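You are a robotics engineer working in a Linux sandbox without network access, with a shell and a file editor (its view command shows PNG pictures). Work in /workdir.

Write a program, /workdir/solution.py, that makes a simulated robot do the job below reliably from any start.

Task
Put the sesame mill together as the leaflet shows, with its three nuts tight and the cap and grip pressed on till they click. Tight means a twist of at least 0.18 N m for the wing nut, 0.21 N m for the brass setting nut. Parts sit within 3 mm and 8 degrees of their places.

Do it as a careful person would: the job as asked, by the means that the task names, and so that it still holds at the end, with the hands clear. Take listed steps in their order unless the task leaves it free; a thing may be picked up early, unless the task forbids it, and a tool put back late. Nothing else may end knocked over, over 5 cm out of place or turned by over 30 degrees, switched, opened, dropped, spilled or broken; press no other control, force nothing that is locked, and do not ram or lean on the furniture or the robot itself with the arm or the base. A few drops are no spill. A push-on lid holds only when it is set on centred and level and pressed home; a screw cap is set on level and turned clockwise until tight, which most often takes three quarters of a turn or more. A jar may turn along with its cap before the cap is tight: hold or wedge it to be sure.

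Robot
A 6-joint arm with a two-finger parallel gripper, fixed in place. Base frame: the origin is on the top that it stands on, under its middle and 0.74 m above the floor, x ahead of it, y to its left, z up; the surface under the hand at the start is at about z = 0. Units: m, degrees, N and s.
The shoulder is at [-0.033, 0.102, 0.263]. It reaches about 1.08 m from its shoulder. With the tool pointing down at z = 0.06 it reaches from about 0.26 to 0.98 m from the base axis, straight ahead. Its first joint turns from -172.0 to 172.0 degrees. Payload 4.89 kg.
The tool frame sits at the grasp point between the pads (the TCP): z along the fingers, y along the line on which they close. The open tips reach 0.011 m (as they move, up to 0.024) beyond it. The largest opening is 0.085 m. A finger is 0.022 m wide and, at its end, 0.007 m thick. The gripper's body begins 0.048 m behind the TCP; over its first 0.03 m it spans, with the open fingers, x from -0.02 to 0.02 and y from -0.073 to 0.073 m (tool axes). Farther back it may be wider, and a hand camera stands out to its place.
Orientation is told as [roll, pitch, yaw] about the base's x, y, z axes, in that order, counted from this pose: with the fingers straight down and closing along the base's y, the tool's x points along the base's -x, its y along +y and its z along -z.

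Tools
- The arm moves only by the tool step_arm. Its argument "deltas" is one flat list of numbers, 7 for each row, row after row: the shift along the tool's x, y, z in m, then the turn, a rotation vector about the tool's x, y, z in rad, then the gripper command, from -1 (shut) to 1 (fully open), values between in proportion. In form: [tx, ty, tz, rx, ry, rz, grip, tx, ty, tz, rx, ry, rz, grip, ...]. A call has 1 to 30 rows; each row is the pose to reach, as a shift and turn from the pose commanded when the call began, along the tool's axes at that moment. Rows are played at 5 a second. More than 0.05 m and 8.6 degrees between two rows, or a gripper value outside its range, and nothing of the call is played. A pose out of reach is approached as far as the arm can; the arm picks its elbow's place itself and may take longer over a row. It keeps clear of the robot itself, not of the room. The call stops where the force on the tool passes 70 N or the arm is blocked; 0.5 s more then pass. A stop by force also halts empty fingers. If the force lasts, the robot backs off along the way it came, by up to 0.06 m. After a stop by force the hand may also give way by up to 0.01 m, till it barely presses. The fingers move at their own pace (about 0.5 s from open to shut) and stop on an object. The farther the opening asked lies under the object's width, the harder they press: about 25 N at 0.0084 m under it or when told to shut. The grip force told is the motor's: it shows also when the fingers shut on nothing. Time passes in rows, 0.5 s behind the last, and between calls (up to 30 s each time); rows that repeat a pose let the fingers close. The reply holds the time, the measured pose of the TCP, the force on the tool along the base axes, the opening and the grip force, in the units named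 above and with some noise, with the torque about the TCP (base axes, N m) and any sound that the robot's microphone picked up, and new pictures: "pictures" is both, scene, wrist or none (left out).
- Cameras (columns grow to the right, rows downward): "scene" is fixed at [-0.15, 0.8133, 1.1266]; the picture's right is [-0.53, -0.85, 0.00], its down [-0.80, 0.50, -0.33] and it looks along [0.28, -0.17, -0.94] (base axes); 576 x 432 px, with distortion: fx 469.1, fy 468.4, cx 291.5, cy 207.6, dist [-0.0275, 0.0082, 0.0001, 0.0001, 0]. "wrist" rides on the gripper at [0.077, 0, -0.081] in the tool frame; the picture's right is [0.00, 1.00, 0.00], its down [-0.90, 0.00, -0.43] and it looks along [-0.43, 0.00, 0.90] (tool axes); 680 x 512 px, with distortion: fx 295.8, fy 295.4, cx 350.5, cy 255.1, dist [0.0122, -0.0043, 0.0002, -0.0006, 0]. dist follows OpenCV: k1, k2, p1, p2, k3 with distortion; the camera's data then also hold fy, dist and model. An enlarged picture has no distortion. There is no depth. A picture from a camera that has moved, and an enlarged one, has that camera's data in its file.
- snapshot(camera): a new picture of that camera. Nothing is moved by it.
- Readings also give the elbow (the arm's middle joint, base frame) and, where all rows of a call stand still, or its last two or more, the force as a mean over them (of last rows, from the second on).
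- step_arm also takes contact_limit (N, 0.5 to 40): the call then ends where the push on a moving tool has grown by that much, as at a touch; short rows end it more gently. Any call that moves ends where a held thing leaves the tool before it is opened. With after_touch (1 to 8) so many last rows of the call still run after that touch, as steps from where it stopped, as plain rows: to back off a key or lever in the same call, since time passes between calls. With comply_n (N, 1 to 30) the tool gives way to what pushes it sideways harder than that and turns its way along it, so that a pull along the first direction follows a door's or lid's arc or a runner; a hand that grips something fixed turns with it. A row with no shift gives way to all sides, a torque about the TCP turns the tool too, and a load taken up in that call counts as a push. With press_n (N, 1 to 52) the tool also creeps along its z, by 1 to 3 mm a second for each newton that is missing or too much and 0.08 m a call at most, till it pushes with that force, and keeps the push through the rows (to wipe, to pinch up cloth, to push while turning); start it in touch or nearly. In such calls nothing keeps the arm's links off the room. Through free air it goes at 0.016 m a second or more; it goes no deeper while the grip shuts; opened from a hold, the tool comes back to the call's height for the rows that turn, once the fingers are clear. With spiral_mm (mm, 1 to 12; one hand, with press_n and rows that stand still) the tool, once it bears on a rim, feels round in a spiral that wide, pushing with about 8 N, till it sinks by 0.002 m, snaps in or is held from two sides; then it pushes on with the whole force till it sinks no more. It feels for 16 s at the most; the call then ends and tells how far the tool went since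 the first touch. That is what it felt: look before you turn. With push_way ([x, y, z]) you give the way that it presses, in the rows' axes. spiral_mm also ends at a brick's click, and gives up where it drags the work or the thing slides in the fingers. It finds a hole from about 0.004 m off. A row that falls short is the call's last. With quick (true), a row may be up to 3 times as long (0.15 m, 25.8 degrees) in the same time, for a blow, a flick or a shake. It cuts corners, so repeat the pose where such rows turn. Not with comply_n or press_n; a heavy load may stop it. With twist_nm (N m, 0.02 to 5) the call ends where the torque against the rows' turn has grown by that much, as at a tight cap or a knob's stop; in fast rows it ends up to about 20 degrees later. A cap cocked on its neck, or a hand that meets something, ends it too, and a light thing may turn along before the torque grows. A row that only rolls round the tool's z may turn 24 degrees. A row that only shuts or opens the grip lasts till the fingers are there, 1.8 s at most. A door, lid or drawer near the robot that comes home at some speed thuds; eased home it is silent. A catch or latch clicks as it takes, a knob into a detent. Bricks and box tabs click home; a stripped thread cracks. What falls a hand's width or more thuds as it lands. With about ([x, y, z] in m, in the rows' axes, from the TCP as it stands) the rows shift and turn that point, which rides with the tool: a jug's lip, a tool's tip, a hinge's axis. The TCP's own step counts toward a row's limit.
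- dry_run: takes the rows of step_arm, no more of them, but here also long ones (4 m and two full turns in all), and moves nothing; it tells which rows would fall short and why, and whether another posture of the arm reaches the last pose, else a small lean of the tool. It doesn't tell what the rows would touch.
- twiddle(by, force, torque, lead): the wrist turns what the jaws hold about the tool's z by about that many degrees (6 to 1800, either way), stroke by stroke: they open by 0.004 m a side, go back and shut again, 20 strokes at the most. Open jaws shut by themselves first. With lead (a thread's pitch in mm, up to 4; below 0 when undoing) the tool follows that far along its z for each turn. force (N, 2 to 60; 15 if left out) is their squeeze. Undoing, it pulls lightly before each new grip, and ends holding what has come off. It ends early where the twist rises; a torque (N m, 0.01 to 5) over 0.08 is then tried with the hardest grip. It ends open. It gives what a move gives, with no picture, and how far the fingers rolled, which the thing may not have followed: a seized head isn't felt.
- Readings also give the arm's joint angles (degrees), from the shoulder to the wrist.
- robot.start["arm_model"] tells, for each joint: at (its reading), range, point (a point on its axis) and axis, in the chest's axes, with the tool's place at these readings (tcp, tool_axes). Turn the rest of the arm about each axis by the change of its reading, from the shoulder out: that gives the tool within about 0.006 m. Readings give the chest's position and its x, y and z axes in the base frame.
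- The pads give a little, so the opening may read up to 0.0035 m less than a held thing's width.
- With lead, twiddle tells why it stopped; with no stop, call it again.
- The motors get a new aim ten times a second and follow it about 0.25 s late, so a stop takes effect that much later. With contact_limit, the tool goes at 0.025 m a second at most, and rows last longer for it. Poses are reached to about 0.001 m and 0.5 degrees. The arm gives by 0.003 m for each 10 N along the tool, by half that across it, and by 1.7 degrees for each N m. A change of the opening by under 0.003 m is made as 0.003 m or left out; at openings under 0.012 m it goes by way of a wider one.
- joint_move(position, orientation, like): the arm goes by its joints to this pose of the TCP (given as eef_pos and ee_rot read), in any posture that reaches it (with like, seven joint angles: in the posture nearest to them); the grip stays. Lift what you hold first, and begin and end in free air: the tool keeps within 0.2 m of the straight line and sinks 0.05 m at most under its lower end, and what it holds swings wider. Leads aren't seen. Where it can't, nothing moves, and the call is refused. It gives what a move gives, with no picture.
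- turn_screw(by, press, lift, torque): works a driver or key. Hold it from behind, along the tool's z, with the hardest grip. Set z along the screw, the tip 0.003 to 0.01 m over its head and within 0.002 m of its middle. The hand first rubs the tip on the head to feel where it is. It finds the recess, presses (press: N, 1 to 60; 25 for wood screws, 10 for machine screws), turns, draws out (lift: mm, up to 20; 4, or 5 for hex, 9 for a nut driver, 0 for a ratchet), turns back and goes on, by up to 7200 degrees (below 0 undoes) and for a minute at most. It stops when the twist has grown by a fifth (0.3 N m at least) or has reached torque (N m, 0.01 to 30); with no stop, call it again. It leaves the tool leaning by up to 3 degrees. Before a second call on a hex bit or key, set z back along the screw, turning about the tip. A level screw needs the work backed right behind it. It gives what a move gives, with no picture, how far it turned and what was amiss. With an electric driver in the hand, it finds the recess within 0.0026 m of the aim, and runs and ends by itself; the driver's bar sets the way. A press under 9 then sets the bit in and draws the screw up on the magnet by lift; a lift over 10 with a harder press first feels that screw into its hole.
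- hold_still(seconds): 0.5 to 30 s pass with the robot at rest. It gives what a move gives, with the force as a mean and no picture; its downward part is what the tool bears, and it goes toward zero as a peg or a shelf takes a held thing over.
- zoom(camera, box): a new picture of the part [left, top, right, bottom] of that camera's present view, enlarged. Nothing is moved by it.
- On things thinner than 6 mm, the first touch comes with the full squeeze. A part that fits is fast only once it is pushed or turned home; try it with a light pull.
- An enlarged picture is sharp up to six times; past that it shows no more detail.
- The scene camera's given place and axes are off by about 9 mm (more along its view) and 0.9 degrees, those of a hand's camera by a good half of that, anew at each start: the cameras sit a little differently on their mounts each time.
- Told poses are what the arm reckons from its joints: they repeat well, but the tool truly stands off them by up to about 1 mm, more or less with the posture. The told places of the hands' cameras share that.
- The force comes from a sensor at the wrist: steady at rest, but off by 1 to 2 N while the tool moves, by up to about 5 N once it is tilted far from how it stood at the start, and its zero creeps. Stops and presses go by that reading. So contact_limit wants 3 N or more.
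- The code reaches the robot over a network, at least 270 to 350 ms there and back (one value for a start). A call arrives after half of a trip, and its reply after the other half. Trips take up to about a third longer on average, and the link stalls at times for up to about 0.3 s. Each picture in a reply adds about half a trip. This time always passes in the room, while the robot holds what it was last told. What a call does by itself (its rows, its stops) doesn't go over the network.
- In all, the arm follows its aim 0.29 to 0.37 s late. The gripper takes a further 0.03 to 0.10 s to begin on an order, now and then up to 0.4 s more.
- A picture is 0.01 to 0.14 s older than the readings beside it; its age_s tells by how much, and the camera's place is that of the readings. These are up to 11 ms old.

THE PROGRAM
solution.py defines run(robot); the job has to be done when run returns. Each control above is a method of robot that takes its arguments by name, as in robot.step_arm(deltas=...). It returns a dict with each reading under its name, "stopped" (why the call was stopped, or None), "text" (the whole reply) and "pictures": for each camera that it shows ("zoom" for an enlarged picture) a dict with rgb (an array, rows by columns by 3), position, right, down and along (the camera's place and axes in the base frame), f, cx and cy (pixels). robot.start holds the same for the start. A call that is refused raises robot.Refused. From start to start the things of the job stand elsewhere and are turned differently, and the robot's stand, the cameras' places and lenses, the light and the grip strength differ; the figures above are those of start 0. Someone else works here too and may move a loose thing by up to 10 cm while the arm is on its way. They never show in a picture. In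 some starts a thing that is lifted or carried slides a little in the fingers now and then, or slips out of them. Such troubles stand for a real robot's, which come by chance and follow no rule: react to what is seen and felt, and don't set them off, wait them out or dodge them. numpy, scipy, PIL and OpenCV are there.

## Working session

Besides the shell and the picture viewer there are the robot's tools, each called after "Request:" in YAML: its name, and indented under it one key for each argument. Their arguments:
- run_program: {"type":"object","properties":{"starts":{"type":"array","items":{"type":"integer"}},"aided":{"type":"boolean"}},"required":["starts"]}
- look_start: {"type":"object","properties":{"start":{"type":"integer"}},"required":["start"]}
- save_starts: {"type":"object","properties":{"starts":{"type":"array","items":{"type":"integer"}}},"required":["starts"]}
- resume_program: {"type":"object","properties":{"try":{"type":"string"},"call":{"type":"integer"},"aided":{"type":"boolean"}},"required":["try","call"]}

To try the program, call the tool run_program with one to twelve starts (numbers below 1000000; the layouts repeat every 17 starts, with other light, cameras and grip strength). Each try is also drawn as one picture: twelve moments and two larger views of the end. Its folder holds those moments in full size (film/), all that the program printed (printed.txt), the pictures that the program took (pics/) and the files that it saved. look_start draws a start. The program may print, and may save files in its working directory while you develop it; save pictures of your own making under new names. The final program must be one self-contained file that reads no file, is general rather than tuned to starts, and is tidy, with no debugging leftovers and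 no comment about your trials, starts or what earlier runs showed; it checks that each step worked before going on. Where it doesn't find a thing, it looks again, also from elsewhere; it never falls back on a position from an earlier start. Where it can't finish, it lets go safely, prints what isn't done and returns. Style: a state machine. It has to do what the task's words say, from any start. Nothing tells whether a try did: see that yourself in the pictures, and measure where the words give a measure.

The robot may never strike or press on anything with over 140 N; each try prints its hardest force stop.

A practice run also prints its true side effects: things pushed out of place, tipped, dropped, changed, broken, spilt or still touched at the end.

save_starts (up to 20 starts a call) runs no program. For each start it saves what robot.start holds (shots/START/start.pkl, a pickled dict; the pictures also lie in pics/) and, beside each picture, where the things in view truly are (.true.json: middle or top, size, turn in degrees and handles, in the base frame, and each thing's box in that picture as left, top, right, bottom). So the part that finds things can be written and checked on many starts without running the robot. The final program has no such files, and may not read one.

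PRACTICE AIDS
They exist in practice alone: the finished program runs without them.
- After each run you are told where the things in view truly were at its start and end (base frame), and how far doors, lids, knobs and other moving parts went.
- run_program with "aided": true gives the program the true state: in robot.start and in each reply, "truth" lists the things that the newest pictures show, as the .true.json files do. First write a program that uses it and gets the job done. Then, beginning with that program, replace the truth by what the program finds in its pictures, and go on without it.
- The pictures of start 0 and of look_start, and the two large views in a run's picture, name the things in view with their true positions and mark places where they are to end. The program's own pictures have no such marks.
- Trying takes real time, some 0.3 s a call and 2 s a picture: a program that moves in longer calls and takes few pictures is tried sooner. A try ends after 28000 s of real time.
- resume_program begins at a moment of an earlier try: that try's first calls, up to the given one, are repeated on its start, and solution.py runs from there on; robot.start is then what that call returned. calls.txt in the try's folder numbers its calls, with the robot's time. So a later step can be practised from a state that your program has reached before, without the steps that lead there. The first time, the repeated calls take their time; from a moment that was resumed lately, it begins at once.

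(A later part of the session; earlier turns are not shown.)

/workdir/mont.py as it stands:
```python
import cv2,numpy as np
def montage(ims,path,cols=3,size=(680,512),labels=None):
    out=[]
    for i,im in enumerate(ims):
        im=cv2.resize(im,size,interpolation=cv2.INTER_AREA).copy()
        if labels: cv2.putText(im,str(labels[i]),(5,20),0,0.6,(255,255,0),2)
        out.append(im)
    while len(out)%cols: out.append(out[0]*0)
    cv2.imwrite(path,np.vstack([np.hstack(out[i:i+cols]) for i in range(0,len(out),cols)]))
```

```bash
cd /workdir; cat dev_drop.py; cat devlib.py; cat rep.py; cat sheet.py; cat t14.py; ls runs | tail -8
```

```text
def truth_of(job,part,near):
    """look round till the truth shows the part"""
    for pt in [near]+[carry(job.bench.mill,(x,y,0)) for x in (-150,60) for y in (-250,0,250)]:
        job.bench.look_down(pt,posture(hand_at((*pt[:2],300),0))[0],330)
        others=[p.middle() for p in job.bench.parts if p is not part and p.kind==part.kind and p.pose is not None]
        ts=[t for t in RB[0].last if KIND.get(t['name'])==part.kind and all(length(np.multiply(t['centre'],1000)-o)>6 for o in others)]
        if ts: return ts[0]
def record(job,part,tag,near):
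    b=job.bench; t=truth_of(job,part,near); part.pose=None
    if t is None: log('DROP',tag,part.name,'LOST'); return None
    c=np.multiply(t['centre'],1000)
    log('DROP',tag,part.name,'| tilt',t['tilt'],'| z',t['foot_top_z'],'| moved %.0f'%length((c-near)[:2]),'| mill',np.round(carry(inverse(b.mill),c)))
    if t['tilt']>4 or t['foot_top_z'][0]>0.003:
        yaw=posture(hand_at((*c[:2],300),0))[0]; mid=c+np.r_[RNG.uniform(-50,50,2),0]
        far=[b.look_down(mid,yaw+s,300,175) for s in (-45,45)]; close=[]
        for s in (120,0,-120):
            st=hand_at((*c[:2],215 if length(c[:2]-b.mill[:2,3])<190 else 130),yaw+s); st=within_reach(st@shift(-30,0,0))
            job.arm.go(st,rest=3); close.append(job.arm.look(c,part.radius+22))
        pickle.dump(dict(kind=part.kind,name=part.name,truth=t,tag=tag,far=[vdump(v) for v in far],close=[vdump(v) for v in close],mid=mid,mill=b.mill,tint=b.table_tint,leaflet=b.leaflet,poses=[p.pose for p in b.parts]),open('drop%03d_%s.pkl'%(RB[0].n,part.kind.replace(' ','')),'wb'))
    part.pose=true_pose(t)[1]; part.pose[2,3]=max(t['foot_top_z'][0]*1000,0)
    return t
def free_place(job,part):
    b=job.bench; cloud=b.cloud(but=part)
    places=[carry(b.mill,(x,y,0)) for x in range(-220,61,20) for y in range(-300,261,20)]
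    places=[p for p in places if 430<length(p[:2]-FIRST_AXIS[:2])<760]
    return max(places,key=lambda p:min(length(cloud[:,:2]-p[:2]).min(),90)+RNG.uniform(0,10))
def run(robot):
    global RNG
    RNG=np.random.default_rng(int(abs(robot.start['pictures']['wrist']['f'])*1000))
    job=Job(Rb(robot)); job.find_mill(); job.survey(); arm,hand,b=job.arm,job.hand,job.bench
    for part in [b.parts[i] for i in RNG.permutation(15)]:
        job.part=part
        for mode in (RNG.choice(['low','high','path']),'tilted'):
            try:
                if part.pose is None: break
                hold=hand.plan_hold(part)
                if hold is None or not hand.pick(part,hold): log('NOPICK',part.name); break
                if mode=='path':
                    seat=b.mill@part.seat; seat=best_seat(twins(seat,part.shape.period),hand.held,hold.opening,b.cloud(but=part))[0]
                    goal=raised(seat,part.entry+5-seat[2,3])@inverse(hand.held); poses=[]; st=arm.aim
                    for g in way(arm.aim,goal,True): poses,st=poses+arm.route(st,g,45.),g
                    k=int(RNG.integers(3,len(poses)-1)); poses=poses[:k+2]
                    while len(poses)>28: arm.play(poses[:15]); poses=poses[15:]
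                else:
                    place=free_place(job,part); d=heading(RNG.uniform(0,360))
                    seat=best_seat(twins(upright(*place[:2]),0),hand.held,hold.opening,b.cloud(but=part))[0]
                    tool=raised(seat,{'low':80,'high':220,'tilted':130}[mode])@inverse(hand.held)
                    if mode=='tilted':
                        hand.travel(tool); ax=heading(RNG.uniform(0,360))
                        for tr_ in range(30):
                            g=shift(*tool[:3,3])@turn(*(heading(RNG.uniform(0,360))*RNG.uniform(40,60)))@shift(*-tool[:3,3])@tool
                            if room(g,hold.opening,b.cloud(but=part))>10 and tilt_of(g)>112: break
                        else: g=tool
                        arm.go(g); poses=[g]*3
                    else:
                        poses=[shift(*(d*40*i))@tool@turn(z=0) for i in range(-3,2)]
                        hand.travel(poses[0]); poses=poses[1:]
                arm.play(poses,[SHUT]*(len(poses)-3)+[hold.width+8]*3)
                near=(poses[-2]@hand.held)[:3,3]; hand.hold=hand.held=None; arm.wait(1.5); arm.move(b.rise())
                t=record(job,part,'%s h%.0f'%(mode,near[2]),near)
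                if t is None or t['tilt']>2 or t['foot_top_z'][0]>0.002: break
            except (Setback,job.refusal) as e:
                log('ERR',part.name,e); hand.hold=None; arm.wait(); arm.set_opening(60); arm.move(raised(arm.aim,15),step=8); arm.move(b.rise(),step=25); break
import pickle, numpy as np, cv2
from core import *
import core
np.set_printoptions(suppress=True,precision=2,linewidth=160)
def mkview(d):
    v=View.__new__(View); v.rgb=d['rgb'] if d['rgb'].ndim==3 else cv2.imdecode(d['rgb'],1); v.gap=d['gap']; v.mount=d['mount']; v.focal=d['focal']; v.centre=d['centre']; v.tool=d['tool']
    v.size=np.array(v.rgb.shape[1::-1]); v.image=cv2.GaussianBlur(np.log(v.rgb.astype(np.float32)+20),(0,0),0.8); v._fields={}
    return v
def load(p):
    d=pickle.load(open(p,'rb')); d['views']=[mkview(x) for x in d['views']]; return d
def draw(view,items,solids=(),s=1):
    im=cv2.resize(view.rgb[...,::-1],None,fx=s,fy=s,interpolation=cv2.INTER_CUBIC).copy()
    for sh,po in items:
        p,n=view.edges(sh,po,solids)
        for q in view.project(carry(po,p)):
            cv2.circle(im,(int(round((q[0]+.5)*s-.5)),int(round((q[1]+.5)*s-.5))),1,(255,0,255),-1)
    return im
KIND={'meal drawer':'drawer','short brass bush':'bush','lower grinding disc':'disc','mill runner':'runner','mill housing':'housing','white spacer':'spacer','wing nut':'wing nut','steel hopper':'hopper','mill crank':'crank','blue collar':'collar','brass setting nut':'nut','axle cap':'cap','crank grip':'grip'}
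def true_pose(t):
    k=KIND[t['name']]; c=np.array(t['centre'])*1000; p=upright(c[0],c[1],0,t['yaw'])
    if k=='drawer': p=p@turn(z=90)@shift(x=12)
    if k=='crank': p=p@shift(x=-34.3)
    return k,p
def crop(view,c,r,items=(),solids=(),size=300):
    q=view.project(c); h=r*view.scale(c); s=size/(2*h)
    A=np.array([[s,0,size/2-s*q[0]],[0,s,size/2-s*q[1]]])
    im=cv2.warpAffine(view.rgb[...,::-1].copy(),A,(size,size),flags=cv2.INTER_CUBIC)
    for sh,po in items:
        p,n=view.edges(sh,po,solids)
        for u in view.project(carry(po,p)):
            u=A@(*u,1); cv2.circle(im,(int(round(u[0])),int(round(u[1]))),1,(255,0,255),-1)
    return im
class FA:
    aim=hand_at((250,400,300),0)
    def can_go(s,*a): return True
def job_at(run,n):
    d=pickle.load(open('/workdir/runs/%s/st/%d.pkl'%(run,n),'rb'))
    j=Job.__new__(Job); j.arm=FA(); j.bench=Bench(j.arm,leaflet_order()); vars(j.bench).update(d['bench']); j.hand=Hand(j.arm,j.bench)
    for p,v in zip(j.bench.parts,d['parts']): vars(p).update(v)
    j.part=j.bench.parts[d['part']]; return j
"""compact report of runs: python3 rep.py runs/024_*"""
import sys,re,os,glob
for r in sys.argv[1:]:
    L=open(r+'/log.txt').read().split('\n'); st=sorted(glob.glob(r+'/st/*.pkl'),key=os.path.getmtime)
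    print('==',r,'real %.0f min'%((os.path.getmtime(st[-1])-os.path.getmtime(st[0]))/60))
    rows={}
    for l in L:
        m=re.match(r'(\d+)\s+(confirm|inspect|seated|crank) (.*?) \[(.*?)\] ([\d.]+)',l)
        if m:
            n=[float(x) for x in m[4].split()]; sh=float(m[5]); tag=m[2]
            odd=sh<.58 or (tag=='confirm' and max(abs(n[0]),abs(n[1]))>1.6) or (tag=='inspect' and (abs(n[0])>.85 or abs(n[1])>.7 or abs(n[3])>2)) or (tag=='seated' and abs(n[2])>1.8 and not('nut' in m[3] and 5<n[2]<9.2)) or tag=='crank'
            if odd: print(' ',l[:190])
        elif re.match(r'\d+\s+found',l):
            m=re.search(r' ([\d.]+)/([\d.]+)\[',l)
            if not m or float(m[2])<.64: print(' ',l[:120])
        elif 'tighten' in l and 'STATE' not in l:
            v=[float(x) for x in l[l.index('[')+1:l.index(']')].split()]; print(' ',l[:l.index('[')],len(v),'steps, first peak %.2f, last %.2f'%(max(v[:8]),v[-1]),l[l.index(']')+1:])
        elif 'STATE' in l:
            if re.search('recover|give_up|STATE find ',l): print(' ',l)
        elif l.strip() and not re.search('heard: snap$|the tool went since|sank and bears',l) or 'spiral' in l: print(' ',l[:200])
import sys,glob,cv2,os
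from mont import montage
fs=[f for a in sys.argv[2:] for f in sorted(glob.glob(a))]
c=int(sys.argv[1]); w=min(680,2000//c)
montage([cv2.imread(f) for f in fs],'tmp/a.png',c,(w,w*512//680),[os.path.basename(f)[:-4] for f in fs])
from devlib import *
import glob,sys
from mont import montage
fs=sorted(glob.glob('runs/026_*/drop*.pkl'),key=lambda f:f.split('_')[-1])
ims=[];names=[]
for f in fs:
    d=pickle.load(open(f,'rb')); v=mkview(d['close'][1]); t=d['truth']
    r=length(np.subtract(*SHAPES[d['kind']].bounds))/2
    ims.append(crop(v,np.multiply(t['centre'],1000),r*1.25+3,size=220)); names.append('%s t%d z%d'%(d['kind'][:5],t['tilt'],t['centre'][2]*1000))
montage(ims,'tmp/a.png',9,(220,220),names)
print(d['truth'])
026_start11
026_start2
026_start3
026_start4
026_start5
026_start6
026_start7
026_start9
```

```bash
cd /workdir; grep -h "DROP" runs/026_*/log.txt | sed -e 's/^[0-9]* DROP //' | awk '{m=$1; h=$2; $1=""; $2=""; print $0, m, h}' | sort | cut -c1-110 | sed -e 's/  */ /g' | awk -F'|' '{gsub(/first |second /,"",$1); print $1"|"$2"|"$4"|"$5}' | sort | sed -e 's/ tilt //; s/ moved /m/; s/ mill //; s/\. / /g; s/\.\]/]/' | tr '\n' ';' | fold -w 3000
```

```text
 axle cap LOST high h220|||; axle cap LOST low h80|||; axle cap LOST low h80|||; axle cap LOST path h174|||; axle cap |0 |m14 |[ -0 -14 62] path h199; axle cap |0 |m67 |[-155 158 8] low h80; axle cap |0 |m71 |[-63 -31 16] path h224; axle cap |0 |m84 |[-106 -205 8] low h80; axle cap |90 |m111 |[-234 46 8] tilted h137; axle cap |90 |m282 |[-110 115 8] tilted h143; axle cap |90 |m42 |[-121 133 8] low h80; blue collar LOST high h220|||; blue collar LOST high h220|||; blue collar LOST high h220|||; blue collar LOST low h80|||; blue collar LOST tilted h139|||; blue collar LOST tilted h142|||; blue collar |0 |m140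 |[105 -93 4] path h225; blue collar |0 |m46 |[-185 -234 4] path h144; blue collar |0 |m54 |[-111 -142 4] high h220; blue collar |0 |m78 |[-298 -44 4] low h80; blue collar |0 |m87 |[-265 66 4] low h80; blue collar |180 |m107 |[-148 221 4] tilted h141; brass bush LOST path h222|||; brass bush LOST path h222|||; brass bush |0 |m136 |[-104 -138 7] tilted h139; brass bush |0 |m200 |[-326 98 7] path h222; brass bush |0 |m32 |[-46 28 61] path h222; brass bush |0 |m77 |[-176 -96 7] high h220; brass bush |180 |m29 |[-265 72 7] tilted h138; brass bush |180 |m73 |[-178 0 7] high h220; brass bush |90 |m111 |[-36 -82 8] path h222; brass bush |90 |m17 |[-206 131 8] high h220; brass bush |90 |m235 |[-248 174 8] path h221; brass bush |90 |m265 |[-97 281 8] path h221; brass setting nut LOST low h80|||; brass setting nut LOST path h180|||; brass setting nut |0 |m28 |[-43 125 7] low h80; brass setting nut |0 |m68 |[-8 83 7] tilted h140; brass setting nut |0 |m79 |[ -21 -232 7] high h220; brass setting nut |0 |m86 |[ 5 -109 7] tilted h136; brass setting nut |180 |m102 |[-301 -102 7] low h80; brass setting nut |90 |m127 |[ -16 -170 20] high h220; crank grip LOST high h220|||; crank grip LOST low h80|||; crank grip LOST path h212|||; crank grip LOST path h212|||; crank grip |180 |m121 |[ -5 -85 18] low h80; crank grip |83 |m168 |[-175 -281 13] high h220; crank grip |83 |m74 |[-147 -158 13] path h212; crank grip |83 |m81 |[ 4 -153 17] path h151; crank grip |83 |m86 |[ 17 -278 13] low h80; crank grip |83 |m97 |[-317 142 13] low h80; crank |0 |m10 |[ 135 -206 12] path h223; crank |0 |m11 |[ 122 -234 12] path h191; crank |0 |m18 |[ 123 -141 12] path h225; crank |0 |m21 |[ 119 -207 12] path h225; crank |0 |m30 |[ 56 -211 12] path h189; crank |0 |m30 |[-243 -24 12] tilted h142; crank |0 |m34 |[ 27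 -203 12] path h191; crank |0 |m50 |[ 78 -261 12] path h191; crank |0 |m51 |[ 105 -162 12] path h224; crank |0 |m55 |[ 49 -243 12] path h191; crank |0 |m68 |[-287 -10 12] tilted h138; crank |0 |m7 |[ 115 -112 12] path h225; crank |172 |m19 |[-215 -19 7] tilted h138; crank |172 |m23 |[-263 -20 7] tilted h140; crank |172 |m59 |[-173 -75 7] tilted h125; crank |90 |m13 |[-207 32 13] tilted h138; crank |90 |m137 |[-35 216 13] tilted h170; crank |90 |m21 |[-226 118 13] tilted h142; crank |90 |m60 |[-159 122 13] tilted h138; drawer LOST high h220|||; drawer LOST high h220|||; drawer LO
ST path h203|||; drawer |0 |m29 |[-160 -176 17] tilted h153; drawer |0 |m46 |[-183 -176 17] low h80; drawer |0 |m54 |[ -66 -135 17] high h220; drawer |156 |m193 |[-170 90 26] path h69; drawer |90 |m124 |[-270 -252 26] tilted h138; drawer |90 |m62 |[-106 -123 26] high h220; drawer |90 |m7 |[ -13 -162 26] low h80; hopper LOST path h174|||; hopper LOST path h213|||; hopper |0 |m12 |[-11 126 16] tilted h106; hopper |0 |m147 |[127 -83 16] path h213; hopper |0 |m16 |[ 31 132 16] path h179; hopper |0 |m236 |[ 86 220 16] path h214; hopper |0 |m29 |[-195 -66 16] tilted h146; hopper |0 |m492 |[316 378 16] path h174; hopper |0 |m99 |[-309 49 -724] tilted h135; hopper |58 |m107 |[ -55 -225 -710] high h220; hopper |58 |m41 |[-195 13 30] low h80; hopper |90 |m422 |[434 -4 30] high h220; housing LOST high h220|||; housing LOST low h80|||; housing LOST path h173|||; housing LOST path h192|||; housing LOST path h193|||; housing |0 |m66 |[-222 49 22] low h80; housing |12 |m10 |[-179 153 29] tilted h142; housing |6 |m79 |[-127 11 30] low h80; housing |90 |m64 |[-176 93 35] high h220; lower disc LOST high h220|||; lower disc LOST path h225|||; lower disc LOST path h226|||; lower disc LOST tilted h135|||; lower disc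 |0 |m10 |[-75 151 6] tilted h133; lower disc |0 |m15 |[-203 -122 6] tilted h136; lower disc |0 |m31 |[-119 113 6] tilted h138; lower disc |0 |m373 |[ -36 -444 6] high h220; lower disc |0 |m41 |[-179 -163 6] high h220; lower disc |0 |m64 |[-200 -95 6] tilted h134; lower disc |0 |m66 |[-199 -182 6] high h220; lower disc |0 |m75 |[-170 114 6] low h80; lower disc |0 |m78 |[-146 -84 6] low h80; lower disc |0 |m82 |[-299 -24 6] low h80; lower disc |171 |m96 |[-146 39 10] high h220; lower disc |180 |m115 |[-152 -10 6] tilted h136; runner LOST high h220|||; runner LOST high h220|||; runner LOST low h80|||; runner LOST low h80|||; runner LOST low h80|||; runner LOST low h80|||; runner LOST low h80|||; runner |0 |m38 |[ 92 -221 33] low h80; runner |0 |m88 |[-133 106 33] path h191; runner |0 |m99 |[ -15 -184 33] tilted h155; runner |110 |m173 |[-114 -346 19] tilted h157; spacer LOST high h220|||; spacer LOST high h220|||; spacer LOST low h80|||; spacer LOST low h80|||; spacer LOST low h80|||; spacer LOST low h80|||; spacer LOST low h80|||; spacer LOST low h80|||; spacer LOST path h134|||; spacer LOST path h156|||; spacer LOST path h224|||; spacer LOST tilted h142|||; spacer |0 |m65 |[ 91 -102 6] low h80; spacer |180 |m103 |[-272 125 6] low h80; spacer |180 |m114 |[-157 -101 6] high h220; spacer |180 |m54 |[ 116 -313 6] path h157; spacer |180 |m56 |[ -88 -125 6] low h80; spacer |180 |m69 |[-189 -327 6] path h145; spacer |90 |m202 |[-341 -201 8] high h220; spacer |90 |m39 |[ 36 -355 8] path h132; wing nut LOST high h220|||; wing nut LOST low h80|||; wing nut LOST low h80|||; wing nut LOST low h80|||; wing nut LOST low h80|||; wing nut LOST low h80|||; wing nut LOST low h80|||; wing nut LOST path h181|||; wing nut LOST path h223|||; wing nut LOST path h224|||; wing nut
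 LOST path h224|||; wing nut LOST tilted h142|||; wing nut |0 |m106 |[-24 150 10] tilted h147; wing nut |0 |m15 |[ 48 -146 10] path h224; wing nut |0 |m69 |[-138 104 10] low h80; wing nut |0 |m71 |[-179 29 10] low h80; wing nut |0 |m78 |[ 26 -138 10] low h80; wing nut |0 |m85 |[-140 -65 10] low h80; wing nut |0 |m87 |[ -59 -256 10] low h80; wing nut |90 |m100 |[ 45 198 7] tilted h139; wing nut |90 |m126 |[-277 208 7] tilted h143; wing nut |90 |m155 |[ 202 -287 7] tilted h141; wing nut |90 |m53 |[-224 87 7] low h80; wing nut |90 |m9 |[-108 134 7] tilted h137; wing nut |90 |m94 |[ 129 -184 7] path h224;
```

```bash
cd /workdir; python3 t14.py; grep -n -B3 -A6 "left the\|leaves\|has moved in\|held thing" runs/025_start5/log.txt runs/02[2-4]_start0/log.txt runs/02[2-4]_start9/log.txt 2>/dev/null | cut -c1-200 | head -50
```

```text
{'name': 'wing nut', 'centre': [0.453, 0.313, 0.007], 'size': [0.034, 0.014, 0.019], 'yaw': -154.0, 'tilt': 90, 'foot_top_z': [-0.005, 0.018]}
runs/025_start5/log.txt-72-160   confirm first wing nut [-0.01  0.12  0.  ] 0.73 | est [ 98.1 424.2   9.5] true [ 98 425  10] t0 y-79.0 z[0.0, 0.019] [323 401  10] t0 y-87.0 z[0.0, 0.019]
runs/025_start5/log.txt-73-163 STATE put first wing nut t=420
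runs/025_start5/log.txt-74-164     > step_arm heard: thud
runs/025_start5/log.txt:75:164     > step_arm stopped in row 11: the held thing left the tool; the commanded pose is now the measured one
runs/025_start5/log.txt-76-164 STATE recover first wing nut t=424
runs/025_start5/log.txt-77-168 STATE find first wing nut t=429
runs/025_start5/log.txt-78-172   found first wing nut 0.24/0.60[176. 524.] 0.19/1.00[271. 698.]
runs/025_start5/log.txt-79-172 STATE take first wing nut t=436
runs/025_start5/log.txt-80-172 STATE recover first wing nut t=436
runs/025_start5/log.txt-81-176 STATE find first wing nut t=443
```

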